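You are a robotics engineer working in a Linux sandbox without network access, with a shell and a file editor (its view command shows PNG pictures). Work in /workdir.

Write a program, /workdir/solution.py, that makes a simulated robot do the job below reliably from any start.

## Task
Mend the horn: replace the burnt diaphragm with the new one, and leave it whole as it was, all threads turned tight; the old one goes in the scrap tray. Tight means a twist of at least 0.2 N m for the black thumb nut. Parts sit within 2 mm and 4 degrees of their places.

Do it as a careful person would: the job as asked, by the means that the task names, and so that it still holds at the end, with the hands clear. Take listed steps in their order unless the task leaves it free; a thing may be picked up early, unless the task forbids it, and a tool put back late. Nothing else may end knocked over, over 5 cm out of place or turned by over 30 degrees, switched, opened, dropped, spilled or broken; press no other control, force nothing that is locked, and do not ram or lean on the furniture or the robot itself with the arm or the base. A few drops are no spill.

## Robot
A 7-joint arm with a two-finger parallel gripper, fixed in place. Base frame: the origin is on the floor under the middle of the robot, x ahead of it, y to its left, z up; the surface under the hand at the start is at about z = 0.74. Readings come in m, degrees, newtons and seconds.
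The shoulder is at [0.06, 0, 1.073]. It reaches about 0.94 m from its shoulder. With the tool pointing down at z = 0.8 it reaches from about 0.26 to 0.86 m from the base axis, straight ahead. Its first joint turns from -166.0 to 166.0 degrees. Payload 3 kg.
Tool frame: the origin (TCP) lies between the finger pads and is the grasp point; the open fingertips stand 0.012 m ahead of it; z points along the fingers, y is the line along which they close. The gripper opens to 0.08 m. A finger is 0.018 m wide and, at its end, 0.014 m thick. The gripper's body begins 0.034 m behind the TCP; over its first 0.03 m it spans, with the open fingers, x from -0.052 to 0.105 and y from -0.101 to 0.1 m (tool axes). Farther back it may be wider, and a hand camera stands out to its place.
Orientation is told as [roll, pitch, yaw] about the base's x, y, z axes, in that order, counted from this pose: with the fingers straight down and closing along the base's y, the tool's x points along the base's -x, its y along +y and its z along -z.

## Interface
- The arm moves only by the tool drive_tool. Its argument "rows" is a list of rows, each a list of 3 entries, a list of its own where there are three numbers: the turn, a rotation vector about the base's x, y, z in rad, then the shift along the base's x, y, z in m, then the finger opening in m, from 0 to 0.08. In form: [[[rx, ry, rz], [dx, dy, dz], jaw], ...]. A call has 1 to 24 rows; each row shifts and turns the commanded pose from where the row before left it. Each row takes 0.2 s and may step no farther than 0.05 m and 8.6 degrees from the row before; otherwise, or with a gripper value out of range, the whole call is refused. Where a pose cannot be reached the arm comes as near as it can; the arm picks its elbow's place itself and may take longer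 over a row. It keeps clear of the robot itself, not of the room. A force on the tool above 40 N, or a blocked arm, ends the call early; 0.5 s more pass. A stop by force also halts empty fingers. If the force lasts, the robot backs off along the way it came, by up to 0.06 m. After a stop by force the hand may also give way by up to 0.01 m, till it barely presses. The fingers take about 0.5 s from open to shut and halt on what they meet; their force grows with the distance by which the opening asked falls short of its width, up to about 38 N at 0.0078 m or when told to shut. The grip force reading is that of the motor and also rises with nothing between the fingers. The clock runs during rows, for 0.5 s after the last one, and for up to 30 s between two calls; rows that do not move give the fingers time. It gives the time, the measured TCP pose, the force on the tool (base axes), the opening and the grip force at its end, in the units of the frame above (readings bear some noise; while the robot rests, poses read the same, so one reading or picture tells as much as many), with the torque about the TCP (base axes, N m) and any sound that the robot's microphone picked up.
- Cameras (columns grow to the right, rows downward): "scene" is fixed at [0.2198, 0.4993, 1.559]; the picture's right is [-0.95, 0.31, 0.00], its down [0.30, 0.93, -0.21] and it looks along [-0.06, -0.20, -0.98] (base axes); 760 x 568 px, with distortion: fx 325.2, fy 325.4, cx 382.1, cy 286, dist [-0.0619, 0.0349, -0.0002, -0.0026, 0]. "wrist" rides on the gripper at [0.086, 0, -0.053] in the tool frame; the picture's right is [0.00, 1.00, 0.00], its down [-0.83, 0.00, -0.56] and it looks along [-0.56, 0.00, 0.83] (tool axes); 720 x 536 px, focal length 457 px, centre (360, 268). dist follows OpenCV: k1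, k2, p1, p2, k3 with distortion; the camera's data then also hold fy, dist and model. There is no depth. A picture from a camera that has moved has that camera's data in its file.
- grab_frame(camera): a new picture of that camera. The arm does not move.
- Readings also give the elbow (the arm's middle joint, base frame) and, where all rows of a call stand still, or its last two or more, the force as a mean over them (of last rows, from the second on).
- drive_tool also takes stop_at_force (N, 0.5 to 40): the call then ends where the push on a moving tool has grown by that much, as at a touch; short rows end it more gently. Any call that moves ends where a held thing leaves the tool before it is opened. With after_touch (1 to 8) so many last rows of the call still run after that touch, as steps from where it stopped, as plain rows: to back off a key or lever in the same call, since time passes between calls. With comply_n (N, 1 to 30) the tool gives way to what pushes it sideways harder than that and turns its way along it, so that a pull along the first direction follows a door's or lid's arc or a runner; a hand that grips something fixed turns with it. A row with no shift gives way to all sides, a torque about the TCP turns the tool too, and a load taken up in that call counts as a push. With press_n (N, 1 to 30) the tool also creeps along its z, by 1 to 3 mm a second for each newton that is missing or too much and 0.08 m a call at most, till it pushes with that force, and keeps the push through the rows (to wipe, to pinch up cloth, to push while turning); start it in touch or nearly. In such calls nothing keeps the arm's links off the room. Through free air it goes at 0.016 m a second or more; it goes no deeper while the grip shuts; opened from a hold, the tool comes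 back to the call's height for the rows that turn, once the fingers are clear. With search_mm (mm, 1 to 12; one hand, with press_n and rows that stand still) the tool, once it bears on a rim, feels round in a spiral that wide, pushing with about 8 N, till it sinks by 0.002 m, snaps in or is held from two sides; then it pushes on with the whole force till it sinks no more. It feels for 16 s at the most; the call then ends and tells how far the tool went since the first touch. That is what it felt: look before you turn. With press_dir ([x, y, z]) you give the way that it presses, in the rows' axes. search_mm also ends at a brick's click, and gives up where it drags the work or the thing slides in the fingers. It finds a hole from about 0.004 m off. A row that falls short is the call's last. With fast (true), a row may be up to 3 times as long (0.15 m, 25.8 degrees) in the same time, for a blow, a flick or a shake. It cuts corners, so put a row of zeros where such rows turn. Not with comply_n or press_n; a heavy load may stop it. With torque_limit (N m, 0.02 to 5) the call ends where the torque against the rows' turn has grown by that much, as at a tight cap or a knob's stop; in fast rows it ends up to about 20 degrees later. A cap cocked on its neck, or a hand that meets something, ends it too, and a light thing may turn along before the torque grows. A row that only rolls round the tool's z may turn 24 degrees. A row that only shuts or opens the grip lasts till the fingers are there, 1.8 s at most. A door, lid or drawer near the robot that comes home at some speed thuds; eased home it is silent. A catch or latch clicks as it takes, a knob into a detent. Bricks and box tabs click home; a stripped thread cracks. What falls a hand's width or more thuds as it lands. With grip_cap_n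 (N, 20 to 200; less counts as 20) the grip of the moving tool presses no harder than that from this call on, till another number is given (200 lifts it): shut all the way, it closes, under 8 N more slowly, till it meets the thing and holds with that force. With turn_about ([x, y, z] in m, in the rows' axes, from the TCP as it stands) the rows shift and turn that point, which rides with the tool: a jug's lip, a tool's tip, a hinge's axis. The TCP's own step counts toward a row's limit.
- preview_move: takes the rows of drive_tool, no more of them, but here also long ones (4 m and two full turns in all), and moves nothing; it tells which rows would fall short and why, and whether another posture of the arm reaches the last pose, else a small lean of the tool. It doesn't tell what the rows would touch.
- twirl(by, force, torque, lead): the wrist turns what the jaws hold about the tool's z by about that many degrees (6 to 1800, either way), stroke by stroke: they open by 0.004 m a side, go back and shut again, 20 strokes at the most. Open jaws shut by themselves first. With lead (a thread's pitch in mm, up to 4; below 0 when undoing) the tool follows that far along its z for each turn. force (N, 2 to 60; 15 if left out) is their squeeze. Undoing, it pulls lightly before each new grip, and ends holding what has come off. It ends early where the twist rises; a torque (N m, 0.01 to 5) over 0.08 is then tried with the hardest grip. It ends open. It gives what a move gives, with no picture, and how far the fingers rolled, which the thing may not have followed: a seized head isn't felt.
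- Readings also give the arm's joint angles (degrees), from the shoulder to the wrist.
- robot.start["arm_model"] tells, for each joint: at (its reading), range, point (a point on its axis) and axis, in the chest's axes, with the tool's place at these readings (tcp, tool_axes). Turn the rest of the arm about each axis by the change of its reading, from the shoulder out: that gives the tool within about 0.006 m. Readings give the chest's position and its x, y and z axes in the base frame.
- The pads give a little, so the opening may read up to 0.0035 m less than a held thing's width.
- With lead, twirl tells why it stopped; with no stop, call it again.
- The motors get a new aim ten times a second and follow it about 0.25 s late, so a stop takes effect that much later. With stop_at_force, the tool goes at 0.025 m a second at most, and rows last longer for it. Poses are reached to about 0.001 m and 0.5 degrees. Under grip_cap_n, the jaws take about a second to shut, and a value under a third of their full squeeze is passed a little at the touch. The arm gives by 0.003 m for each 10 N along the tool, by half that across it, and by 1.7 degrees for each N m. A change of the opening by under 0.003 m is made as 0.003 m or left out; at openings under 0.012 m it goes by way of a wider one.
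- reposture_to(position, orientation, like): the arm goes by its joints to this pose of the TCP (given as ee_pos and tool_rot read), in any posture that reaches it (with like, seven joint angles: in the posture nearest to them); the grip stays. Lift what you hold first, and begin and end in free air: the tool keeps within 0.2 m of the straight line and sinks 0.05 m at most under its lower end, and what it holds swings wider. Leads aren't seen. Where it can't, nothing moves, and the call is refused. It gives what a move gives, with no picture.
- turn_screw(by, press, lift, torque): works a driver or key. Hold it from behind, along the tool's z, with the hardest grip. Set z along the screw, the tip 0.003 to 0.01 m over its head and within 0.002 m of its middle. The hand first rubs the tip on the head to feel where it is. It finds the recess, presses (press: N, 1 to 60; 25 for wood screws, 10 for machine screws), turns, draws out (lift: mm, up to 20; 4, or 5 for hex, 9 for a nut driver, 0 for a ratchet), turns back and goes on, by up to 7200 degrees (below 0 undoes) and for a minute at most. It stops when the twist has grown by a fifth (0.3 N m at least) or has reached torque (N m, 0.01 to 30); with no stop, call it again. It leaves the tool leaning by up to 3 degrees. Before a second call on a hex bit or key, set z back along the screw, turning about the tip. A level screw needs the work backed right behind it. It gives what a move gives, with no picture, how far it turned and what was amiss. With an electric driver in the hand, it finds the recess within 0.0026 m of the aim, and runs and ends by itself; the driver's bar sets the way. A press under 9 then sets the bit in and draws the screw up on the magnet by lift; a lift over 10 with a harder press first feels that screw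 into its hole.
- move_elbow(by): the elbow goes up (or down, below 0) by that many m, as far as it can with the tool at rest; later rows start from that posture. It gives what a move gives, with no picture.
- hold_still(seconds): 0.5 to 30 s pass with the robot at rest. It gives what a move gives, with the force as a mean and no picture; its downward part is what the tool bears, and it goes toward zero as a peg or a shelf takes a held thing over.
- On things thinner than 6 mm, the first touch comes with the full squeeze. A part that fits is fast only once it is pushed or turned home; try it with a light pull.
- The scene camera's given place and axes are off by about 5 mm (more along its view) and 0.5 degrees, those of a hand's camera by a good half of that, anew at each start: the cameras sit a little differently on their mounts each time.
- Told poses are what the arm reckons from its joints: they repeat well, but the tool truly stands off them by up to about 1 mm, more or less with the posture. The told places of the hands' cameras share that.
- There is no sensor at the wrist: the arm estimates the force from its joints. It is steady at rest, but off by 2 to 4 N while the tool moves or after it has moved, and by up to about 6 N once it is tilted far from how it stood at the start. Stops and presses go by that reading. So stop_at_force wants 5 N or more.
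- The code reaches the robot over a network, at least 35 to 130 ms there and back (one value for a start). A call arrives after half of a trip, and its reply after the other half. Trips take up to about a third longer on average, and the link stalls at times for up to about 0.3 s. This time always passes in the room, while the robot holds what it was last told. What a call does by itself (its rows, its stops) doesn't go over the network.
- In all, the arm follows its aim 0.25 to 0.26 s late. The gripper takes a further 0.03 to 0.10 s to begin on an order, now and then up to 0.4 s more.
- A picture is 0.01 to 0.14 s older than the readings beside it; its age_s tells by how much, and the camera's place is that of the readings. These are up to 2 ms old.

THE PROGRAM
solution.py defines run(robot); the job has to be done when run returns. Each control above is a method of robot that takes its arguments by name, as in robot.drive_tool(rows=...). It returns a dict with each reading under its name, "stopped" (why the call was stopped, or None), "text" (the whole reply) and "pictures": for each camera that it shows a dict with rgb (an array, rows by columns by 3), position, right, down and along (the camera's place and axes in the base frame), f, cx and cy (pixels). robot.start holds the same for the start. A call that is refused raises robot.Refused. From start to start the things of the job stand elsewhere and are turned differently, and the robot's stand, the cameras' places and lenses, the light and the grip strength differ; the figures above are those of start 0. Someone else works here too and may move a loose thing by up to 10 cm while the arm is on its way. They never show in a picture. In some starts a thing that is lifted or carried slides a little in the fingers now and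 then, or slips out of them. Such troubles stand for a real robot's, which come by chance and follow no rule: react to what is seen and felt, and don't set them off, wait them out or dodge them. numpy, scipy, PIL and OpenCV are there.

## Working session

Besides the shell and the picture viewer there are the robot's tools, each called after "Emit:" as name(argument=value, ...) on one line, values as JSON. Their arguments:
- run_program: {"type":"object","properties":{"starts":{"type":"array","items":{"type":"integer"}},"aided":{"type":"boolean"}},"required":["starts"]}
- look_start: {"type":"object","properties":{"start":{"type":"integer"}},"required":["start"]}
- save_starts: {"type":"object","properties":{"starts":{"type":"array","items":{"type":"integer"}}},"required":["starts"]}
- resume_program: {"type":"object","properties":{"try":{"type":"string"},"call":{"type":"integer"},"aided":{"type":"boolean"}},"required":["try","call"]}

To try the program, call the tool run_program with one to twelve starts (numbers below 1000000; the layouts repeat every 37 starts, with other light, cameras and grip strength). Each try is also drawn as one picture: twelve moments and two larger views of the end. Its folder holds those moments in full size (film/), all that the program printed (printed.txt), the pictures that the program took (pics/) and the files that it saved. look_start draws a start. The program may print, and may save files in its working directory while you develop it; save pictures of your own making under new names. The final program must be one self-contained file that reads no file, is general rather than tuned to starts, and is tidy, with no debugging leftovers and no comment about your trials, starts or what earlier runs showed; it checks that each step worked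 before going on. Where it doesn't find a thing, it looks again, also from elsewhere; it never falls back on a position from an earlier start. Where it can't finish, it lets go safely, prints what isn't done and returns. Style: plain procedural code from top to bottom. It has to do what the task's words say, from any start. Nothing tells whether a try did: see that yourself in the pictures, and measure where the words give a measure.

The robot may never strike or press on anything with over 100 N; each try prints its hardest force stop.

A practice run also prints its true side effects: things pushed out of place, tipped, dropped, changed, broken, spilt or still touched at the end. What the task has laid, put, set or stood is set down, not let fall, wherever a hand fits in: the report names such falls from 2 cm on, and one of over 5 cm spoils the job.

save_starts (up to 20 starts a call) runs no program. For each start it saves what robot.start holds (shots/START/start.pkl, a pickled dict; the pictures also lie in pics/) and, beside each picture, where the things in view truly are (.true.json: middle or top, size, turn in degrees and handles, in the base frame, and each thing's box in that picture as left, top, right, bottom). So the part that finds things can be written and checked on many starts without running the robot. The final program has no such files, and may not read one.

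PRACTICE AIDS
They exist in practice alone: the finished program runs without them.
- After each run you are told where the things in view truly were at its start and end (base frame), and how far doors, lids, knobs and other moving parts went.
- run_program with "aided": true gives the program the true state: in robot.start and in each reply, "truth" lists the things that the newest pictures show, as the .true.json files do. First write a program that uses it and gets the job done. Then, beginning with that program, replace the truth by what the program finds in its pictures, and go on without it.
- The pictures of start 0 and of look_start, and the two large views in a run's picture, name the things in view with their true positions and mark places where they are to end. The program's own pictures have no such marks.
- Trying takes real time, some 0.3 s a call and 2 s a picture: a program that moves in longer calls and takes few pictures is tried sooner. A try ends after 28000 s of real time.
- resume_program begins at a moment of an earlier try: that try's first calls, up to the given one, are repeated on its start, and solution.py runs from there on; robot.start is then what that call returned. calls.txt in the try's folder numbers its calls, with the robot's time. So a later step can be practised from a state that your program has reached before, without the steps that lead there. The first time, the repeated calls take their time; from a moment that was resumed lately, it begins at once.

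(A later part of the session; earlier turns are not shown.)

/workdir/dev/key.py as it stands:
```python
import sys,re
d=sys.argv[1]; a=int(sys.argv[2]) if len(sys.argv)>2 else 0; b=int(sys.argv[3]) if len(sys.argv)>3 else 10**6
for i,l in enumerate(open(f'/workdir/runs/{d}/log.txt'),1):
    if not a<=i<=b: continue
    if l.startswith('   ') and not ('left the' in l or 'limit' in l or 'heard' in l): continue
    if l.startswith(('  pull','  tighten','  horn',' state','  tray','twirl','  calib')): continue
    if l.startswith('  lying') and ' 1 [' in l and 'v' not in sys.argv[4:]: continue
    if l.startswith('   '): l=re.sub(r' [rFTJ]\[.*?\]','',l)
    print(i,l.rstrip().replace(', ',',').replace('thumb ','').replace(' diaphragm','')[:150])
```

```bash
cd /workdir; python3 dev/key.py 031_start206 | sed -n '1,400p' | awk '/seat the new/{f=1} f' | head -60 | cut -c1-150; grep -n 'survey' runs/031_start206/log.txt; for s in 208 209 211; do echo $s; grep -n -B4 -A3 -E 'force (on the tool|limit)|40 N|blocked' runs/031_start$s/log.txt | cut -c1-260; done
```

```text
389 == seat the new 489.5
391  pick new [0.5367,0.4924,0.7398] [0.0,0.0,1.0] -50 -26 4.365
397   see new 0.8685 214 [0.5365,0.493,0.74] True
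407  set down new [0.4475,0.5596,0.7398] 20 -20 6.4 -3.778
415   held new 0.683 148 [2.8312,-0.0148,17.674] [-24.6526,0.1148,-51.7208] 0.001409
418   touch True [0.5215,-0.1228,-2.8609]
423   see new 0.8268 214 [0.4485,0.5596,0.7396] True
424  pick new [0.4485,0.5596,0.7396] [0.0,0.0,1.0] 20 -12 0.9723
428   see new 0.8323 214 [0.4486,0.5596,0.7396] True
439  set down new [0.4475,0.5596,0.7398] 20 -11.9 0 -4.166
443   held new 0.8558 161 [-3.1061,0.0321,16.3689] [-11.0974,0.1621,-56.2106] -0.000516
446   touch True [-0.2121,-0.2429,-0.3572]
451   see new 0.8263 214 [0.4473,0.5589,0.7396] True
452  pick new [0.4473,0.5589,0.7396] [0.0,0.0,1.0] 20 -12 0.9165
456   see new 0.8263 214 [0.4473,0.559,0.7395] True
463  set down new [0.4475,0.5596,0.7398] 20 -12 0 -4.163
467   held new 0.8545 160 [-2.8442,-0.1317,16.5017] [-11.3229,0.2329,-56.1653] 0.001558
474   touch True [0.3838,0.8578,-0.1146]
479   see new 0.8285 214 [0.4476,0.5599,0.7396] True
480  pick new [0.4476,0.5599,0.7396] [0.0,0.0,1.0] 20 -12 0.9426
484   see new 0.8293 214 [0.4477,0.5599,0.7396] True
493  set down new [0.4475,0.5596,0.7398] 20 -12 0 -4.166
497   held new 0.8247 161 [-3.4307,-0.0906,16.19] [-11.3044,0.1899,-56.1692] 0.001611
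500   touch True [0.486,0.5565,-0.1951]
505   see new 0.7996 214 [0.4478,0.5596,0.7397] True
506  TROUBLE the new cannot be gripped from straight above
508  pick new [0.4478,0.5596,0.7397] [0.0,0.0,1.0] 20 -12 0.9439
513   see new 0.8004 214 [0.4481,0.5597,0.7396] True
519  set down new [0.4475,0.5596,0.7398] 20 -12.1 0 -4.16
523   held new 0.8381 159 [-3.0118,0.0342,15.8807] [-11.3373,-0.364,-56.1617] 0.001899
529   touch True [-0.3057,0.0019,-0.0707]
534   see new 0.8239 214 [0.447,0.5589,0.7396] True
535  pick new [0.447,0.5589,0.7396] [0.0,0.0,1.0] 20 -12 0.9073
539   see new 0.8177 214 [0.4468,0.559,0.7394] True
553  set down new [0.4475,0.5596,0.7398] 20 -11.8 0 -4.141
557   held new 0.8296 158 [-3.2921,0.0836,15.7249] [-11.1355,-0.0894,-56.2032] 0.001494
560   touch True [0.0225,-0.082,0.2146]
565   see new 0.831 214 [0.4474,0.5589,0.7397] True
566  pick new [0.4474,0.5589,0.7397] [0.0,0.0,1.0] 20 -12 0.9195
570   see new 0.8241 214 [0.4473,0.559,0.7397] True
584  set down new [0.4475,0.5596,0.7398] 20 -12 0 -4.155
588   held new 0.8581 160 [-2.8334,0.1309,16.2376] [-11.2695,-0.402,-56.1751] 0.001182
595   touch True [-0.1178,0.2045,0.1364]
600   see new 0.8359 214 [0.4471,0.5592,0.7396] True
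601  pick new [0.4471,0.5592,0.7396] [0.0,0.0,1.0] 20 -12 0.9155
605   see new 0.8412 214 [0.4473,0.5592,0.7397] True
611  set down new [0.4475,0.5596,0.7398] 20 -11.9 0 -4.151
615   held new 0.8364 160 [-3.0224,-0.0232,16.1195] [-11.197,-0.1102,-56.1909] 0.001671
619   touch True [0.3885,0.1237,0.082]
624   see new 0.8188 214 [0.4476,0.559,0.7395] True
625  TROUBLE the new cannot be gripped from straight above
627  pick new [0.4476,0.559,0.7395] [0.0,0.0,1.0] 20 -12 0.9277
632   see new 0.8293 214 [0.4478,0.5591,0.7393] True
641  set down new [0.4475,0.5596,0.7398] 20 -12.1 0 -4.174
645   held new 0.8298 160 [-3.3766,0.0372,16.2434] [-11.3753,-0.109,-56.1551] 0.00178
648   touch True [0.7365,0.3453,0.1502]
653   see new 0.8145 214 [0.448,0.5591,0.7396] True
654  pick new [0.448,0.5591,0.7396] [0.0,0.0,1.0] 20 -12 0.9442
658   see new 0.8165 214 [0.4482,0.5594,0.7397] True
671  set down new [0.4475,0.5596,0.7398] 20 -11.7 0 -4.139
60:survey [0.2305, 0.4996, 0.7398] [0.5367, 0.4924, 0.7398] [0.6395, 0.3356, 0.7398]
208
22-      truth horn[0.496, 0.588, 0.801] y-34 t0; diap[0.72, 0.503, 0.749] y0 t0; cove[0.496, 0.588, 0.854] y-34 t0; nut[0.521, 0.627, 0.862] y-34 t0; nut[0.45, 0.591, 0.862] y-34 t0; nut[0.516, 0.547, 0.862] y-34 t0; tray[0.28, 0.65, 0.752] y0 t0;
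23-  calibration view 0.7746 [0.4967, 0.5845, 0.7381]
24-   drive 10 {} t23.5 p[0.4954, 0.5885, 0.9248] r[0.1, 0.1, 53.5] F[1.9, 1.6, -1.9] T[-0.21, 0.36, -0.02] w0.0000 g39 J[57, 41, -6, 78, 4, 59, -2]  
25-   drive 2 {} t24.4 p[0.496, 0.5888, 0.9133] r[0.1, 0.0, 53.5] F[1.6, 0.3, 1.1] T[-0.04, 0.16, -0.09] w0.0000 g38 J[57, 42, -5, 79, 4, 58, -2]  
26:   drive 12 {'stop_at_force': 6} t26.8 p[0.4955, 0.5886, 0.8887] r[0.1, 0.1, 53.5] F[0.4, 0.9, 1.5] T[-0.24, 0.2, 0.06] w0.0000 g38 J[57, 44, -5, 79, 4, 56, -2] stopped in row 9: the force on the tool changed by as much as was asked; the commanded pose now 
27-   drive 2 {} t27.8 p[0.4957, 0.5891, 0.9188] r[0.1, 0.0, 53.5] F[2.2, 2.7, -0.4] T[-0.23, 0.26, -0.1] w0.0000 g39 J[57, 42, -5, 78, 4, 59, -2]  
28-calibrated 0.7837 [0.4959, 0.5885, 0.7407] [3.5902, 0.2866, -3.185, -0.8177, 1.4312, 2.671]
29-   drive 2 {} t28.8 p[0.4955, 0.5887, 0.9249] r[0.1, 0.1, 53.5] F[1.3, 1.7, -2.1] T[-0.14, 0.27, -0.25] w0.0000 g38 J[57, 41, -5, 78, 4, 59, -2]  
--
126-      truth horn[0.496, 0.589, 0.801] y-34 t0; diap[0.72, 0.503, 0.749] y0 t0; cove[0.496, 0.589, 0.854] y-34 t0; nut[0.209, 0.529, 0.798] y40 t1; nut[0.45, 0.592, 0.862] y-34 t0; nut[0.517, 0.547, 0.862] y-34 t0; tray[0.28, 0.65, 0.752] y0 t0;
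127-  held thumb nut 0.6443 71 [-0.4624, -0.056, 15.307] [-0.148, -0.2202, -57.2952] 0.0002844
128-   drive 2 {} t162.0 p[0.2072, 0.5273, 0.7855] r[0.0, -0.1, 84.4] F[2.9, 0.1, -0.6] T[0.02, 0.36, 0.05] w0.0244 g50 J[60, 30, 12, 126, -14, 25, 0]  
129-   drive 2 {} t163.0 p[0.2074, 0.5279, 0.7856] r[0.0, -0.1, 84.4] F[2.4, 0.0, -1.0] T[0.01, 0.27, 0.03] w0.0244 g50 J[60, 30, 12, 126, -14, 25, 0]  
130:   drive 10 {'stop_at_force': 6} t165.4 p[0.2074, 0.5281, 0.7562] r[0.0, -0.1, 84.4] F[1.7, -0.9, 0.8] T[0.03, 0.13, 0.04] w0.0244 g50 J[61, 34, 10, 124, -16, 22, 1] stopped in row 10: the force on the tool passed its limit at 40 N (the readings are from a
131-  touch True [-0.3441, 0.0582, 0.1946]
132-   drive 2 {} t166.3 p[0.2073, 0.5281, 0.7561] r[0.0, -0.1, 84.4] F[1.9, -0.8, -0.4] T[0.04, 0.14, 0.05] w0.0364 g0 J[61, 34, 10, 124, -16, 22, 1]  
133-   drive 3 {} t167.4 p[0.2071, 0.5272, 0.806] r[0.0, -0.1, 84.4] F[0.5, 2.7, -0.2] T[-0.22, 0.08, -0.17] w0.0364 g0 J[59, 27, 13, 126, -13, 27, 0]  
--
209-   drive 2 {} t279.6 p[0.1879, 0.4515, 0.7863] r[0.2, -0.4, 74.1] F[2.1, 0.3, 0.0] T[0.01, 0.23, -0.02] w0.0244 g50 J[47, 23, 21, 141, -27, 18, 19]  
210-   drive 2 {} t280.5 p[0.1879, 0.4515, 0.7863] r[0.2, -0.4, 74.1] F[2.1, 0.3, -0.1] T[0.01, 0.23, -0.02] w0.0244 g50 J[47, 23, 21, 141, -27, 18, 19]  
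211-   drive 2 {} t281.5 p[0.1879, 0.4515, 0.7863] r[0.2, -0.4, 74.1] F[2.1, 0.4, 0.0] T[0.0, 0.22, -0.01] w0.0244 g50 J[47, 23, 21, 141, -27, 18, 19]  
212-   drive 2 {} t282.4 p[0.1877, 0.4523, 0.7865] r[0.2, -0.4, 74.1] F[1.2, 1.0, -0.2] T[-0.09, 0.15, -0.07] w0.0244 g50 J[47, 23, 21, 140, -27, 18, 19]  
213:   drive 10 {'stop_at_force': 6} t284.9 p[0.1878, 0.4525, 0.7564] r[0.2, -0.4, 74.1] F[2.3, -0.7, 1.5] T[0.14, 0.23, 0.06] w0.0244 g50 J[51, 28, 17, 139, -31, 15, 23] stopped in row 10: the force on the tool changed by as much as was asked; the commanded p
214-  touch True [0.1356, 0.5868, -0.0489]
215-   drive 2 {} t285.9 p[0.1877, 0.4525, 0.7563] r[0.2, -0.4, 74.1] F[2.1, -0.7, 1.1] T[0.15, 0.23, 0.06] w0.0364 g0 J[51, 28, 17, 139, -31, 15, 23]  
216-   drive 3 {} t287.1 p[0.1873, 0.4522, 0.8063] r[0.2, -0.4, 74.1] F[0.6, 1.9, -0.3] T[-0.13, 0.13, -0.19] w0.0364 g0 J[45, 20, 25, 141, -23, 20, 17]  
--
283-    PIC 19 held thumb nut
284-      truth horn[0.496, 0.588, 0.801] y-33 t0; diap[0.72, 0.503, 0.749] y0 t0; cove[0.496, 0.588, 0.854] y-33 t0; nut[0.209, 0.528, 0.748] y41 t0; nut[0.188, 0.453, 0.748] y29 t0; nut[0.148, 0.581, 0.798] y37 t0; tray[0.28, 0.65, 0.752] y0 t0;
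285-  held thumb nut 0.6684 71 [-0.4611, -0.1371, 15.1644] [-0.298, 0.2132, -57.2946] -0.0005545
286-   drive 2 {} t394.6 p[0.148, 0.5799, 0.7858] r[0.0, -0.6, 81.6] F[0.5, 0.5, 1.1] T[0.07, 0.07, 0.01] w0.0244 g50 J[70, 33, 10, 118, -11, 28, 7]  
287:   drive 10 {'stop_at_force': 6} t397.1 p[0.1485, 0.5804, 0.7559] r[0.0, -0.6, 81.6] F[1.6, -0.7, 1.9] T[0.06, 0.23, 0.05] w0.0244 g50 J[72, 37, 8, 116, -11, 25, 7] stopped in row 10: the force on the tool changed by as much as was asked; the commanded pos
288-  touch True [0.7531, 0.3917, 0.0378]
289-   drive 2 {} t398.1 p[0.1486, 0.5803, 0.7558] r[0.0, -0.5, 81.6] F[1.6, -0.2, 0.8] T[0.05, 0.23, 0.04] w0.0356 g0 J[72, 37, 8, 116, -11, 25, 7]  
290-   drive 3 {} t399.2 p[0.1481, 0.5797, 0.8061] r[0.0, -0.6, 81.6] F[2.1, -0.2, 0.4] T[-0.01, 0.24, -0.1] w0.0356 g0 J[71, 31, 9, 119, -10, 30, 6]  
--
318-    PIC 22 held cover
319-      truth horn[0.496, 0.588, 0.802] y-33 t0; diap[0.72, 0.503, 0.749] y0 t0; cove[0.32, 0.484, 0.812] y-25 t0; nut[0.209, 0.528, 0.748] y41 t0; nut[0.188, 0.453, 0.748] y29 t0; nut[0.149, 0.581, 0.748] y37 t0; tray[0.28, 0.65, 0.752] y0 t0;
320-  held cover 0.8275 304 [0.3159, -0.3609, 37.0459] [-0.2421, 0.4642, -57.2934] 0.06285
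321-   drive 2 {} t424.5 p[0.3203, 0.4846, 0.8076] r[0.1, -0.3, 62.1] F[1.4, 0.0, -2.1] T[0.12, 0.13, 0.04] w0.0162 g50 J[57, 26, 3, 126, -3, 26, 2]  
322:   drive 10 {'stop_at_force': 6} t427.1 p[0.3201, 0.4848, 0.7779] r[0.1, -0.3, 62.1] F[0.9, 0.2, 1.0] T[0.14, 0.1, 0.06] w0.0162 g50 J[57, 30, 3, 125, -4, 23, 2] stopped in row 10: the force on the tool changed by as much as was asked; the commanded pose n
323-  touch True [0.1707, 0.1008, 0.1514]
324-   drive 2 {} t428.6 p[0.3201, 0.4848, 0.7779] r[0.1, -0.3, 62.1] F[1.4, 0.6, -0.3] T[0.02, 0.14, 0.03] w0.0274 g0 J[57, 30, 3, 125, -4, 23, 2]  
325-   drive 3 {} t429.8 p[0.3201, 0.4843, 0.8277] r[0.1, -0.3, 62.1] F[1.9, 1.2, -2.1] T[-0.15, 0.24, -0.13] w0.0274 g0 J[56, 23, 4, 127, -3, 28, 2]  
--
358-   drive 2 {} t459.5 p[0.2777, 0.646, 0.7905] r[-0.2, 9.9, -118.4] F[1.0, 0.0, -0.4] T[0.01, 0.1, 0.02] w0.0560 g47 J[52, 45, 19, 101, -31, 28, -149]  
359-   drive 2 {} t460.4 p[0.2774, 0.6464, 0.7895] r[-0.2, 9.9, -118.9] F[-0.1, 0.1, -1.3] T[-0.02, -0.04, 0.01] w0.0560 g47 J[52, 45, 19, 101, -31, 28, -148]  
360-   drive 2 {} t461.4 p[0.2769, 0.6448, 0.7901] r[0.3, 10.1, -118.8] F[0.6, 1.5, -1.5] T[-0.15, 0.05, -0.03] w0.0560 g47 J[52, 45, 19, 101, -32, 28, -148]  
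361-   drive 2 {} t462.3 p[0.2773, 0.6453, 0.7902] r[0.0, 10.0, -118.5] F[0.5, -0.1, -0.2] T[-0.12, -0.05, -0.02] w0.0560 g47 J[52, 45, 19, 101, -31, 28, -149]  
362:   drive 10 {'stop_at_force': 6} t465.0 p[0.2774, 0.6462, 0.7597] r[0.0, 10.0, -118.5] F[0.9, 1.3, -0.4] T[-0.22, 0.04, 0.03] w0.0560 g47 J[53, 49, 18, 99, -33, 26, -147] stopped in row 10: the force on the tool changed by as much as was asked; the command
363-  touch True [0.2086, 0.5511, -0.2522]
364-   drive 2 {} t466.1 p[0.2775, 0.6461, 0.7596] r[0.0, 10.0, -118.5] F[0.9, 1.1, -0.4] T[-0.22, 0.05, 0.02] w0.0680 g0 J[53, 49, 18, 99, -33, 26, -147]  
365-   drive 3 {} t467.3 p[0.2768, 0.6452, 0.8097] r[0.0, 10.0, -118.5] F[1.0, 0.3, -0.4] T[-0.07, 0.1, -0.11] w0.0680 g0 J[50, 43, 21, 102, -31, 30, -149]  
--
411-      truth horn[0.496, 0.588, 0.802] y-33 t0; diap[0.624, 0.449, 0.799] y-8 t0; cove[0.32, 0.485, 0.762] y-25 t0; nut[0.209, 0.528, 0.748] y41 t0; nut[0.188, 0.453, 0.748] y29 t0; nut[0.149, 0.581, 0.748] y37 t0; tray[0.28, 0.65, 0.752] y0 t0;
412-  held new diaphragm 0.8414 159 [-3.7907, -0.1264, 15.2436] [-9.3217, 0.0125, -56.5324] -0.001257
413-   drive 2 {} t506.5 p[0.6183, 0.4449, 0.7853] r[0.2, -9.5, 38.6] F[3.1, 0.3, -1.1] T[-0.08, 0.18, 0.06] w0.0568 g50 J[39, 47, -1, 93, 2, 29, -1]  
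414-   drive 2 {} t507.5 p[0.6187, 0.4445, 0.7851] r[-0.2, -9.1, 38.2] F[2.0, 1.5, -0.6] T[-0.08, 0.11, -0.06] w0.0568 g50 J[40, 47, -1, 93, 2, 29, 0]  
415:   drive 10 {'stop_at_force': 6} t510.1 p[0.6195, 0.4446, 0.7551] r[-0.1, -9.1, 38.2] F[-0.1, 0.2, -0.6] T[0.02, -0.06, 0.01] w0.0568 g50 J[39, 51, -1, 91, 2, 27, 0] stopped in row 10: the force on the tool changed by as much as was asked; the commanded po
416-  touch True [0.5372, -0.1544, -0.0238]
417-   drive 2 {} t511.2 p[0.6195, 0.4446, 0.755] r[-0.1, -9.1, 38.2] F[0.1, 0.3, -1.4] T[-0.01, -0.07, 0.01] w0.0678 g0 J[39, 51, -1, 91, 1, 27, 0]  
418-   drive 3 {} t512.4 p[0.6188, 0.4445, 0.805] r[-0.1, -9.1, 38.2] F[2.4, 2.1, -0.6] T[-0.2, 0.28, -0.16] w0.0678 g0 J[39, 45, -1, 94, 1, 31, 0]  
--
440-  held new diaphragm 0.8489 163 [-0.5733, -0.1914, 13.4825] [0.6159, -0.0118, -57.2925] -0.00119
441-  horn 0.7562 499 [0.0755, -0.058, 0.2017]
442-  horn turn 0.5785 0.6827 172 -0.1092
443-   drive 3 {} t529.4 p[0.4957, 0.5885, 0.8571] r[0.0, 0.8, 56.4] F[2.0, 1.9, -0.8] T[-0.24, 0.17, -0.05] w0.0563 g50 J[50, 47, 3, 78, -3, 54, -1]  
444:   drive 4 {'stop_at_force': 6} t530.9 p[0.4958, 0.5888, 0.8462] r[0.0, 0.8, 56.4] F[1.3, 0.4, 1.9] T[-0.13, 0.1, 0.01] w0.0563 g50 J[50, 48, 3, 78, -3, 53, -1] stopped in row 4: the force on the tool changed by as much as was asked; the commanded pose now
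445-  first touch [-0.0624, 0.3679, 0.0121]
446-   drive 2 {} t532.0 p[0.4958, 0.5889, 0.8462] r[0.0, 0.8, 56.4] F[1.5, 0.6, 1.5] T[-0.14, 0.11, 0.0] w0.0683 g0 J[50, 48, 3, 78, -3, 53, -1]  
447-   drive 3 {} t533.2 p[0.4958, 0.5888, 0.8966] r[0.0, 0.8, 56.4] F[1.6, 0.3, 1.0] T[0.03, 0.13, -0.09] w0.0683 g0 J[50, 44, 4, 78, -3, 58, -1]  
--
484-   drive 2 {} t560.8 p[0.3207, 0.4854, 0.8193] r[-0.2, 0.2, 62.1] F[2.7, 1.1, -2.2] T[-0.19, 0.24, -0.06] w0.0160 g50 J[55, 25, 6, 126, -6, 28, 4]  
485-   drive 2 {} t561.7 p[0.3194, 0.4852, 0.819] r[-0.2, 0.2, 61.6] F[2.8, 1.6, -1.3] T[-0.17, 0.26, -0.1] w0.0160 g50 J[55, 25, 6, 126, -6, 28, 4]  
486-   drive 2 {} t562.7 p[0.3195, 0.4852, 0.819] r[-0.2, 0.2, 61.6] F[2.9, 1.6, -1.4] T[-0.17, 0.27, -0.09] w0.0160 g50 J[55, 25, 6, 126, -6, 28, 4]  
487-   drive 2 {} t563.6 p[0.3207, 0.4852, 0.8194] r[0.2, 0.4, 61.6] F[2.4, 0.7, -1.3] T[-0.09, 0.25, -0.14] w0.0160 g50 J[54, 25, 6, 126, -5, 29, 3]  
488:   drive 10 {'stop_at_force': 6} t566.2 p[0.32, 0.4855, 0.7892] r[-0.1, 0.3, 61.7] F[3.8, -0.3, 1.8] T[0.01, 0.49, 0.08] w0.0160 g50 J[55, 29, 5, 125, -6, 25, 4] stopped in row 10: the force on the tool changed by as much as was asked; the commanded pose n
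489-  touch True [-0.0978, 0.3015, 0.1105]
490-   drive 2 {} t567.2 p[0.32, 0.4854, 0.7892] r[-0.1, 0.3, 61.7] F[4.4, -0.1, 1.4] T[-0.12, 0.44, 0.06] w0.0269 g0 J[55, 29, 5, 125, -6, 25, 5]  
491-   drive 3 {} t568.4 p[0.3194, 0.4851, 0.839] r[-0.1, 0.3, 61.7] F[2.7, 0.9, 0.6] T[-0.05, 0.23, -0.17] w0.0269 g0 J[54, 22, 7, 127, -5, 31, 4]  
--
542-   drive 2 {} t605.8 p[0.4964, 0.5894, 0.9036] r[-0.1, -0.1, 73.8] F[1.5, 1.1, -1.4] T[-0.18, 0.1, -0.06] w0.0165 g50 J[51, 43, 3, 79, -2, 57, -19]  
543-   drive 2 {} t606.7 p[0.4963, 0.5882, 0.9037] r[-0.6, -0.2, 73.8] F[0.9, 0.6, -2.2] T[-0.13, 0.15, -0.03] w0.0165 g50 J[51, 42, 2, 79, -2, 56, -18]  
544-   drive 2 {} t607.7 p[0.4955, 0.5892, 0.9031] r[-0.6, -0.2, 73.8] F[1.1, 0.4, -1.4] T[0.04, 0.05, 0.02] w0.0165 g50 J[51, 43, 2, 79, -2, 56, -18]  
545-   drive 2 {} t608.6 p[0.4963, 0.5895, 0.9037] r[-0.1, -0.1, 73.8] F[0.2, -1.4, -0.5] T[0.2, 0.07, 0.02] w0.0165 g50 J[51, 43, 3, 79, -2, 57, -19]  
546:   drive 10 {'stop_at_force': 6} t611.5 p[0.4968, 0.5885, 0.8699] r[-0.1, -0.2, 73.8] F[1.2, 0.1, 1.0] T[-0.19, 0.04, 0.13] w0.0165 g50 J[51, 45, 3, 80, -2, 54, -18] stopped in row 10: the force on the tool changed by as much as was asked; the commanded po
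< truncated lines 150-266 >
...0.1, -163.2] F[-0.1, 1.5, 1.4] T[-0.07, -0.02, 0.03] w0.0250 g49 J[50, 50, 17, 72, -15, 58, -127] stopped in row 4: the force on the tool changed by as much as was asked; the commande
628-  first touch [-0.3987, 0.0314, -0.0195]
629-   drive 10 {} t773.8 p[0.412, 0.6622, 0.8743] r[0.0, 0.0, 16.5] F[2.2, 2.3, 2.2] T[-0.1, -0.06, 0.12] w0.0250 g49 J[70, 50, -12, 72, 11, 58, 40]  
630-   drive 2 {} t774.7 p[0.412, 0.6622, 0.8743] r[0.0, 0.0, 16.5] F[3.7, 4.7, -2.6] T[-0.04, -0.06, 0.13] w0.0250 g49 J[70, 50, -12, 73, 11, 58, 40]  
--
738-  horn turn 0.625 0.745 241 0.289
739-   drive 3 {} t947.3 p[0.4248, 0.5837, 0.8822] r[-0.4, 0.3, -166.9] F[0.1, -0.6, -0.8] T[0.11, -0.06, 0.06] w0.0250 g49 J[45, 37, 15, 94, -12, 49, -128]  
740-   drive 2 {} t948.3 p[0.4249, 0.5838, 0.8821] r[0.1, 0.3, -166.9] F[-1.4, -1.2, -0.2] T[0.19, -0.38, 0.06] w0.0250 g49 J[45, 37, 14, 93, -12, 49, -127]  
741-   drive 2 {} t949.2 p[0.4256, 0.5832, 0.882] r[0.1, -0.2, -166.9] F[-0.1, 0.3, 1.5] T[-0.1, -0.21, 0.12] w0.0250 g49 J[45, 38, 15, 93, -11, 50, -128]  
742:   drive 3 {'stop_at_force': 6} t950.5 p[0.4255, 0.5831, 0.8747] r[0.1, -0.2, -166.9] F[-0.8, -0.7, 1.0] T[-0.04, -0.14, 0.14] w0.0250 g49 J[45, 38, 15, 93, -12, 49, -128] stopped in row 3: the force on the tool changed by as much as was asked; the command
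743-  first touch [0.1269, -0.0312, -0.3606]
744-   drive 10 {} t953.0 p[0.4255, 0.583, 0.8742] r[0.1, -0.2, 12.9] F[0.6, -0.6, 2.7] T[0.05, 0.16, 0.08] w0.0250 g49 J[73, 38, -17, 93, 14, 49, 36]  
745-   drive 2 {} t954.0 p[0.4255, 0.583, 0.8742] r[0.1, -0.2, 13.0] F[1.6, 0.4, -4.2] T[0.09, 0.12, 0.09] w0.0250 g49 J[73, 38, -17, 94, 14, 49, 36]  
211
23-      truth horn[0.487, 0.498, 0.801] y-20 t0; diap[0.678, 0.351, 0.749] y-73 t0; cove[0.487, 0.498, 0.854] y-20 t0; nut[0.503, 0.541, 0.862] y-20 t0; nut[0.442, 0.49, 0.862] y-20 t0; nut[0.517, 0.463, 0.862] y-20 t0; tray[0.28, 0.55, 0.752] y0 t0;
24-  calibration view 0.711 [0.4879, 0.496, 0.7359]
25-   drive 10 {} t25.4 p[0.4873, 0.4979, 0.9251] r[0.0, 0.2, 49.4] F[-0.3, -1.7, 1.5] T[0.15, -0.07, 0.06] w0.0000 g33 J[34, 29, 17, 101, -10, 51, 6]  
26-   drive 2 {} t26.4 p[0.4873, 0.497, 0.9138] r[0.4, -0.2, 49.4] F[-0.3, -2.5, 0.2] T[0.24, -0.03, 0.1] w0.0000 g32 J[34, 29, 16, 102, -10, 49, 6]  
27:   drive 12 {'stop_at_force': 6} t28.7 p[0.487, 0.4971, 0.8877] r[0.4, -0.1, 49.4] F[1.1, -0.6, 1.1] T[-0.02, 0.14, 0.17] w0.0000 g33 J[34, 32, 16, 102, -11, 46, 7] stopped in row 9: the force on the tool changed by as much as was asked; the commanded pose 
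28-   drive 2 {} t29.6 p[0.4875, 0.4972, 0.9175] r[0.4, -0.2, 49.4] F[0.8, -0.8, 0.3] T[0.03, 0.09, -0.02] w0.0000 g32 J[34, 29, 17, 102, -10, 49, 6]  
29-calibrated 0.7516 [0.4871, 0.4974, 0.7397] [1.1839, 1.9772, -3.4502, 3.4177, 0.4388, -0.9356]
30-   drive 2 {} t30.7 p[0.4872, 0.4969, 0.9247] r[0.4, -0.1, 49.4] F[1.0, -0.6, -1.4] T[-0.09, 0.15, 0.02] w0.0000 g33 J[33, 28, 17, 102, -10, 50, 6]  
--
130-      truth horn[0.487, 0.498, 0.801] y-19 t0; diap[0.678, 0.351, 0.749] y-73 t0; cove[0.487, 0.498, 0.854] y-19 t0; nut[0.312, 0.427, 0.797] y-99 t0; nut[0.442, 0.489, 0.862] y-19 t0; nut[0.517, 0.463, 0.862] y-19 t0; tray[0.28, 0.55, 0.752] y0 t0;
131-  held thumb nut 0.6494 72 [-0.3258, -0.0739, 15.6816] [-0.8615, 0.2813, -57.2886] -0.002115
132-   drive 2 {} t164.1 p[0.3109, 0.4253, 0.7854] r[0.5, -0.8, 99.6] F[-0.3, -0.3, 1.7] T[-0.03, -0.19, 0.06] w0.0246 g42 J[36, 25, 19, 136, -22, 20, -24]  
133-   drive 2 {} t165.0 p[0.311, 0.4252, 0.7856] r[0.5, -0.8, 99.6] F[-0.4, -0.3, 1.6] T[-0.04, -0.17, 0.06] w0.0246 g42 J[36, 25, 19, 136, -22, 20, -24]  
134:   drive 10 {'stop_at_force': 6} t167.4 p[0.3112, 0.4249, 0.7556] r[0.0, -0.7, 99.6] F[-0.9, -0.7, 2.4] T[0.05, -0.16, 0.12] w0.0246 g42 J[39, 30, 15, 135, -25, 16, -21] stopped in row 10: the force on the tool passed its limit at 40 N (the readings are fr
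135-  touch True [0.0228, 0.0357, 0.2249]
136-   drive 2 {} t168.6 p[0.3112, 0.4249, 0.7555] r[0.0, -0.7, 99.6] F[-1.1, -0.7, 2.4] T[0.05, -0.19, 0.1] w0.0356 g0 J[39, 30, 15, 135, -25, 16, -21]  
137-   drive 3 {} t169.7 p[0.3111, 0.4248, 0.8057] r[0.0, -0.7, 99.6] F[-1.0, 0.2, -0.3] T[0.0, -0.2, -0.06] w0.0356 g0 J[34, 22, 21, 137, -20, 22, -25]  
--
210-      truth horn[0.487, 0.498, 0.801] y-19 t0; diap[0.678, 0.351, 0.749] y-73 t0; cove[0.487, 0.498, 0.854] y-19 t0; nut[0.31, 0.426, 0.748] y-98 t0; nut[0.671, 0.45, 0.798] y14 t0; nut[0.517, 0.463, 0.862] y-19 t0; tray[0.28, 0.55, 0.752] y0 t0;
211-  held thumb nut 0.6881 73 [-0.7279, 0.1822, 15.948] [-0.4725, -0.0209, -57.2938] 8.612e-05
212-   drive 2 {} t283.2 p[0.6709, 0.4488, 0.7853] r[0.0, -0.4, 36.5] F[-1.0, -1.3, 1.4] T[0.2, -0.13, 0.02] w0.0247 g42 J[31, 59, 6, 68, -7, 52, 3]  
213-   drive 2 {} t284.1 p[0.6708, 0.4488, 0.7853] r[0.0, -0.4, 36.5] F[-1.0, -1.4, 1.4] T[0.24, -0.12, 0.0] w0.0247 g42 J[31, 59, 6, 68, -7, 52, 3]  
214:   drive 10 {'stop_at_force': 6} t286.8 p[0.6712, 0.4488, 0.7556] r[0.0, -0.4, 36.5] F[0.4, -1.1, 1.8] T[0.16, -0.03, 0.17] w0.0248 g42 J[32, 63, 6, 65, -7, 50, 3] stopped in row 10: the force on the tool changed by as much as was asked; the commanded pose
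215-  touch True [0.7058, 0.0336, -0.0416]
216-   drive 2 {} t287.9 p[0.6703, 0.4488, 0.7554] r[0.0, -0.4, 36.5] F[0.6, -1.1, 1.2] T[0.09, 0.04, 0.17] w0.0358 g0 J[32, 63, 6, 66, -7, 50, 3]  
217-   drive 3 {} t289.1 p[0.6709, 0.4486, 0.8056] r[0.0, -0.4, 36.5] F[0.9, -0.8, 0.1] T[0.04, 0.04, 0.04] w0.0358 g0 J[31, 57, 6, 69, -7, 53, 3]  
--
293-  held thumb nut 0.6664 72 [-0.7743, -0.0664, 15.5791] [-0.9186, 0.1161, -57.2883] -0.000931
294-   drive 2 {} t404.3 p[0.5825, 0.3321, 0.7854] r[0.0, -1.1, 32.5] F[1.4, -0.2, 2.2] T[-0.07, 0.06, 0.14] w0.0246 g42 J[37, 37, -5, 111, 6, 30, -4]  
295-   drive 2 {} t405.2 p[0.5822, 0.3333, 0.7852] r[0.0, -1.0, 32.5] F[1.3, -0.3, 1.6] T[-0.02, 0.02, 0.16] w0.0246 g42 J[37, 37, -5, 111, 6, 30, -4]  
296-   drive 2 {} t406.2 p[0.5822, 0.3332, 0.7853] r[0.0, -1.0, 32.5] F[1.4, -0.2, 1.6] T[-0.03, 0.02, 0.17] w0.0246 g42 J[37, 37, -5, 111, 6, 30, -4]  
297:   drive 10 {'stop_at_force': 6} t408.7 p[0.5819, 0.3326, 0.7553] r[0.0, -1.0, 32.5] F[0.2, -1.3, 1.5] T[0.19, -0.06, 0.19] w0.0246 g42 J[37, 41, -4, 110, 6, 28, -4] stopped in row 10: the force on the tool changed by as much as was asked; the commanded po
298-  touch True [-0.2997, -0.2966, 0.0352]
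299-   drive 2 {} t409.8 p[0.5819, 0.3325, 0.7552] r[0.0, -1.0, 32.5] F[-0.2, -1.3, 0.8] T[0.21, -0.08, 0.18] w0.0356 g0 J[37, 41, -4, 110, 6, 28, -4]  
300-   drive 3 {} t411.0 p[0.5819, 0.3326, 0.8052] r[0.0, -1.0, 32.5] F[-0.1, -0.4, 0.2] T[0.06, -0.12, 0.1] w0.0356 g0 J[37, 34, -5, 112, 5, 32, -3]  
--
331-      truth horn[0.487, 0.498, 0.801] y-20 t0; diap[0.678, 0.351, 0.749] y-73 t0; cove[0.135, 0.422, 0.812] y-19 t0; nut[0.31, 0.426, 0.748] y-98 t0; nut[0.672, 0.45, 0.748] y14 t0; nut[0.583, 0.333, 0.748] y18 t0; tray[0.28, 0.55, 0.752] y0 t0;
332-  held cover 0.7974 304 [-0.119, 0.051, 36.5379] [-0.2516, -0.1095, -57.2951] -0.09895
333-   drive 2 {} t437.8 p[0.1349, 0.4205, 0.8062] r[-0.1, -0.2, 69.9] F[0.1, -1.6, -0.5] T[0.21, -0.14, 0.18] w0.0168 g42 J[66, 14, 11, 150, -11, 15, 18]  
334-   drive 2 {} t438.7 p[0.1351, 0.4215, 0.8061] r[-0.2, -0.2, 69.9] F[-0.4, -1.9, -0.4] T[0.17, -0.19, 0.12] w0.0168 g42 J[66, 14, 11, 150, -11, 15, 18]  
335:   drive 10 {'stop_at_force': 6} t441.2 p[0.1348, 0.4212, 0.7768] r[0.0, -0.6, 69.9] F[-0.2, -0.3, -1.5] T[0.0, -0.08, -0.01] w0.0168 g42 J[68, 19, 8, 149, -14, 11, 21] stopped in row 10: the force on the tool changed by as much as was asked; the commanded
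336-  touch True [-0.1682, 0.0383, 0.5629]
337-   drive 2 {} t442.3 p[0.1347, 0.4212, 0.7768] r[0.0, -0.6, 70.0] F[-0.2, -0.4, 0.2] T[0.01, -0.09, -0.01] w0.0268 g0 J[68, 19, 8, 149, -14, 11, 21]  
338-   drive 3 {} t443.5 p[0.1351, 0.4212, 0.8269] r[0.0, -0.6, 69.9] F[-0.1, -0.1, -0.2] T[0.07, -0.02, -0.01] w0.0268 g0 J[63, 10, 14, 151, -8, 18, 16]  
--
371-    PIC 26 held burnt diaphragm
372-      truth horn[0.487, 0.498, 0.802] y-20 t0; diap[0.678, 0.351, 0.749] y-73 t0; cove[0.135, 0.422, 0.762] y-19 t0; nut[0.31, 0.426, 0.748] y-98 t0; nut[0.672, 0.45, 0.748] y14 t0; nut[0.583, 0.333, 0.748] y18 t0; burn[0.279, 0.551, 0.804] y159 t0; tray[0
373-  held burnt diaphragm 0.8503 181 [3.8118, -0.0115, 16.0444] [10.3036, 0.0246, -56.3617] -9.984e-05
374-   drive 2 {} t477.3 p[0.2769, 0.544, 0.7887] r[0.0, 10.5, -111.4] F[-0.3, -1.8, 0.2] T[0.18, -0.04, 0.19] w0.0570 g42 J[57, 32, 9, 124, -17, 13, -167]  
375:   drive 10 {'stop_at_force': 6} t479.8 p[0.277, 0.5443, 0.7585] r[0.0, 10.5, -111.4] F[-0.6, 0.8, 3.0] T[-0.22, -0.2, 0.03] w0.0570 g42 J[58, 36, 7, 123, -19, 10, -165] stopped in row 10: the force on the tool changed by as much as was asked; the commande
376-  touch True [0.3449, 0.1244, -0.2973]
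377-   drive 2 {} t481.0 p[0.277, 0.5443, 0.7585] r[0.0, 10.5, -111.4] F[-0.6, 0.9, 2.8] T[-0.22, -0.19, 0.02] w0.0680 g0 J[58, 36, 7, 123, -19, 10, -165]  
378-   drive 3 {} t482.1 p[0.2768, 0.5433, 0.8088] r[0.0, 10.5, -111.4] F[0.3, -0.4, -0.1] T[0.0, 0.0, 0.02] w0.0680 g0 J[54, 29, 11, 125, -18, 15, -166]  
--
427-  held new diaphragm 0.7718 167 [-0.6348, -0.0327, 14.0247] [0.3014, 0.2022, -57.2946] -0.001119
428-  horn 0.7929 497 [-0.312, -0.3031, 0.3066]
429-  horn turn 0.6991 0.8089 172 0.06592
430-   drive 3 {} t522.1 p[0.4867, 0.4965, 0.8575] r[0.1, 0.2, 70.3] F[-0.2, -0.2, 1.0] T[0.08, -0.1, 0.12] w0.0570 g42 J[43, 34, 6, 102, -5, 43, -17]  
431:   drive 5 {'stop_at_force': 6} t523.8 p[0.4868, 0.4968, 0.8457] r[0.2, 0.2, 70.3] F[0.9, -0.5, 3.3] T[0.12, 0.14, 0.06] w0.0570 g41 J[43, 35, 6, 102, -5, 42, -17] stopped in row 5: the force on the tool changed by as much as was asked; the commanded pose 
432-  first touch [0.18, 0.2953, -0.0279]
433-   drive 2 {} t525.1 p[0.4868, 0.4968, 0.8457] r[0.2, 0.2, 70.3] F[1.0, -0.3, 2.6] T[0.1, 0.09, 0.06] w0.0680 g0 J[43, 35, 6, 102, -5, 42, -17]  
434-   drive 3 {} t526.2 p[0.4867, 0.4967, 0.8953] r[0.2, 0.2, 70.3] F[0.2, -1.9, -0.7] T[0.3, -0.16, 0.02] w0.0680 g0 J[42, 30, 7, 102, -4, 47, -17]  
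--
462-   drive 2 {} t548.4 p[0.4866, 0.4971, 0.9027] r[-0.3, -0.2, 88.8] F[-0.8, 0.0, -1.2] T[0.03, -0.02, 0.21] w0.0166 g42 J[40, 29, 10, 103, -7, 47, -35]  
463-   drive 2 {} t549.4 p[0.4865, 0.498, 0.9031] r[-0.3, -0.2, 88.8] F[-0.6, -0.2, -0.9] T[0.08, -0.07, 0.13] w0.0166 g43 J[40, 29, 10, 102, -7, 47, -34]  
464-   drive 2 {} t550.3 p[0.4875, 0.498, 0.9025] r[-0.3, -0.2, 88.8] F[-0.1, 0.0, -1.4] T[0.07, -0.02, 0.11] w0.0166 g42 J[40, 30, 10, 102, -7, 47, -35]  
465-   drive 2 {} t551.3 p[0.4864, 0.4972, 0.9031] r[-0.3, -0.2, 88.8] F[0.6, 0.2, -1.1] T[0.04, -0.09, 0.18] w0.0166 g42 J[40, 29, 10, 103, -7, 47, -35]  
466:   drive 10 {'stop_at_force': 6} t554.0 p[0.4872, 0.4975, 0.869] r[-0.3, -0.3, 88.8] F[0.2, 0.8, -1.2] T[-0.06, 0.21, 0.14] w0.0166 g42 J[40, 33, 10, 103, -7, 43, -34] stopped in row 10: the force on the tool changed by as much as was asked; the commanded 
467-  first touch [0.354, -0.12, 0.2853]
468-   drive 2 {} t555.2 p[0.4872, 0.4975, 0.869] r[-0.3, -0.3, 88.8] F[0.3, 0.6, -0.7] T[-0.01, 0.14, 0.11] w0.0265 g0 J[40, 33, 10, 103, -7, 43, -34]  
469-   drive 3 {} t556.3 p[0.4866, 0.4975, 0.9188] r[-0.5, 0.1, 88.8] F[0.0, 1.0, 1.8] T[-0.15, -0.01, -0.1] w0.0265 g0 J[39, 28, 10, 102, -7, 49, -34]  
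--
500-   drive 2 {} t580.4 p[0.5028, 0.5403, 0.8815] r[0.0, 0.0, -174.4] F[-0.9, 0.4, 1.4] T[-0.03, -0.04, 0.16] w0.0246 g42 J[32, 41, 22, 90, -18, 52, -124]  
501-   drive 2 {} t581.3 p[0.5028, 0.5403, 0.8816] r[0.0, 0.0, -174.4] F[-0.9, 0.2, 1.5] T[-0.01, -0.04, 0.18] w0.0246 g42 J[32, 41, 22, 90, -18, 52, -124]  
502-   drive 2 {} t582.3 p[0.5018, 0.5414, 0.8816] r[0.0, 0.0, -174.4] F[-0.4, 0.1, 1.4] T[0.04, -0.04, 0.03] w0.0246 g42 J[32, 41, 22, 90, -18, 52, -124]  
503-   drive 2 {} t583.2 p[0.502, 0.5402, 0.8802] r[-0.1, 0.0, -174.4] F[-0.3, -0.2, 1.2] T[0.1, -0.05, 0.07] w0.0246 g42 J[32, 41, 22, 90, -18, 52, -124]  
504:   drive 3 {'stop_at_force': 6} t584.5 p[0.5027, 0.5407, 0.8745] r[0.1, 0.1, -174.4] F[-0.5, -2.3, 1.9] T[-0.02, -0.13, 0.16] w0.0246 g42 J[32, 41, 22, 90, -19, 51, -124] stopped in row 3: the force on the tool changed by as much as was asked; the commande
505-  first touch [0.3347, 0.0758, 0.1202]
506-   drive 10 {} t587.0 p[0.5029, 0.5407, 0.874] r[0.4, 0.0, 5.6] F[1.0, -2.7, 4.1] T[0.43, 0.02, 0.08] w0.0246 g42 J[58, 39, -10, 90, 8, 49, 40]  
507-   drive 2 {} t588.0 p[0.5029, 0.5407, 0.8741] r[0.3, 0.0, 5.8] F[2.1, -1.6, -3.4] T[0.44, 0.0, 0.08] w0.0246 g42 J[58, 39, -9, 91, 8, 49, 39]  
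--
628-   drive 2 {} t779.5 p[0.4431, 0.4899, 0.8821] r[-0.1, 0.0, -172.6] F[0.5, -0.3, 1.3] T[0.09, 0.04, 0.04] w0.0250 g42 J[35, 27, 17, 111, -12, 42, -127]  
629-   drive 2 {} t780.5 p[0.4421, 0.49, 0.8823] r[-0.1, 0.0, -173.1] F[0.7, -0.3, 1.4] T[0.16, 0.07, 0.05] w0.0250 g42 J[35, 27, 17, 111, -12, 42, -127]  
630-   drive 2 {} t781.5 p[0.443, 0.489, 0.8821] r[-0.1, 0.0, -173.1] F[0.3, -1.0, 0.8] T[0.22, 0.06, 0.06] w0.0250 g42 J[35, 27, 17, 111, -12, 42, -127]  
631-   drive 2 {} t782.4 p[0.4421, 0.4902, 0.8822] r[-0.1, 0.0, -173.1] F[0.3, -0.9, 0.5] T[0.22, -0.02, 0.05] w0.0250 g42 J[35, 27, 17, 111, -12, 42, -127]  
632:   drive 4 {'stop_at_force': 6} t783.7 p[0.442, 0.4894, 0.8747] r[0.0, -0.1, -173.0] F[0.2, -1.4, 1.4] T[0.08, 0.11, 0.14] w0.0248 g42 J[35, 28, 17, 111, -12, 42, -126] stopped in row 4: the force on the tool changed by as much as was asked; the commanded 
633-  first touch [-0.6546, -0.2206, -0.3146]
634-   drive 10 {} t786.3 p[0.442, 0.4894, 0.874] r[0.0, 0.1, 6.8] F[0.4, -0.8, 4.2] T[0.12, 0.08, 0.21] w0.0248 g42 J[64, 28, -12, 111, 9, 41, 39]  
635-   drive 2 {} t787.2 p[0.442, 0.4894, 0.874] r[0.0, 0.1, 7.0] F[1.6, 0.2, -3.4] T[0.12, 0.07, 0.2] w0.0248 g42 J[64, 27, -12, 111, 9, 41, 39]  
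--
740-  horn 0.7747 499 [0.5374, 0.1349, 0.2221]
741-  horn turn 0.6689 0.7889 173 -0.2816
742-   drive 3 {} t980.3 p[0.5173, 0.4624, 0.8809] r[-0.1, 0.3, -179.6] F[1.2, -0.8, 1.8] T[0.13, 0.27, 0.14] w0.0250 g42 J[36, 31, 9, 104, -7, 44, -130]  
743-   drive 2 {} t981.2 p[0.5169, 0.4623, 0.8813] r[-0.1, -0.2, -179.6] F[0.9, -0.3, 1.9] T[0.05, 0.22, 0.04] w0.0250 g42 J[36, 31, 9, 104, -6, 45, -130]  
744:   drive 4 {'stop_at_force': 6} t982.6 p[0.5168, 0.4618, 0.8745] r[-0.1, -0.2, -179.6] F[1.5, 0.3, 2.0] T[-0.03, 0.24, 0.14] w0.0251 g42 J[36, 31, 9, 104, -7, 44, -130] stopped in row 4: the force on the tool changed by as much as was asked; the commanded 
745-  first touch [-0.1469, -0.1934, 0.2889]
746-   drive 10 {} t985.1 p[0.5164, 0.4617, 0.874] r[-0.2, -0.1, -0.1] F[-1.3, -1.2, 4.4] T[0.21, -0.08, 0.0] w0.0251 g42 J[66, 33, -22, 104, 17, 45, 34]  
747-   drive 2 {} t986.1 p[0.5164, 0.4617, 0.8741] r[-0.2, -0.1, 0.1] F[-0.1, -0.2, -2.6] T[0.22, -0.13, -0.01] w0.0251 g42 J[66, 33, -22, 104, 17, 45, 34]  
```

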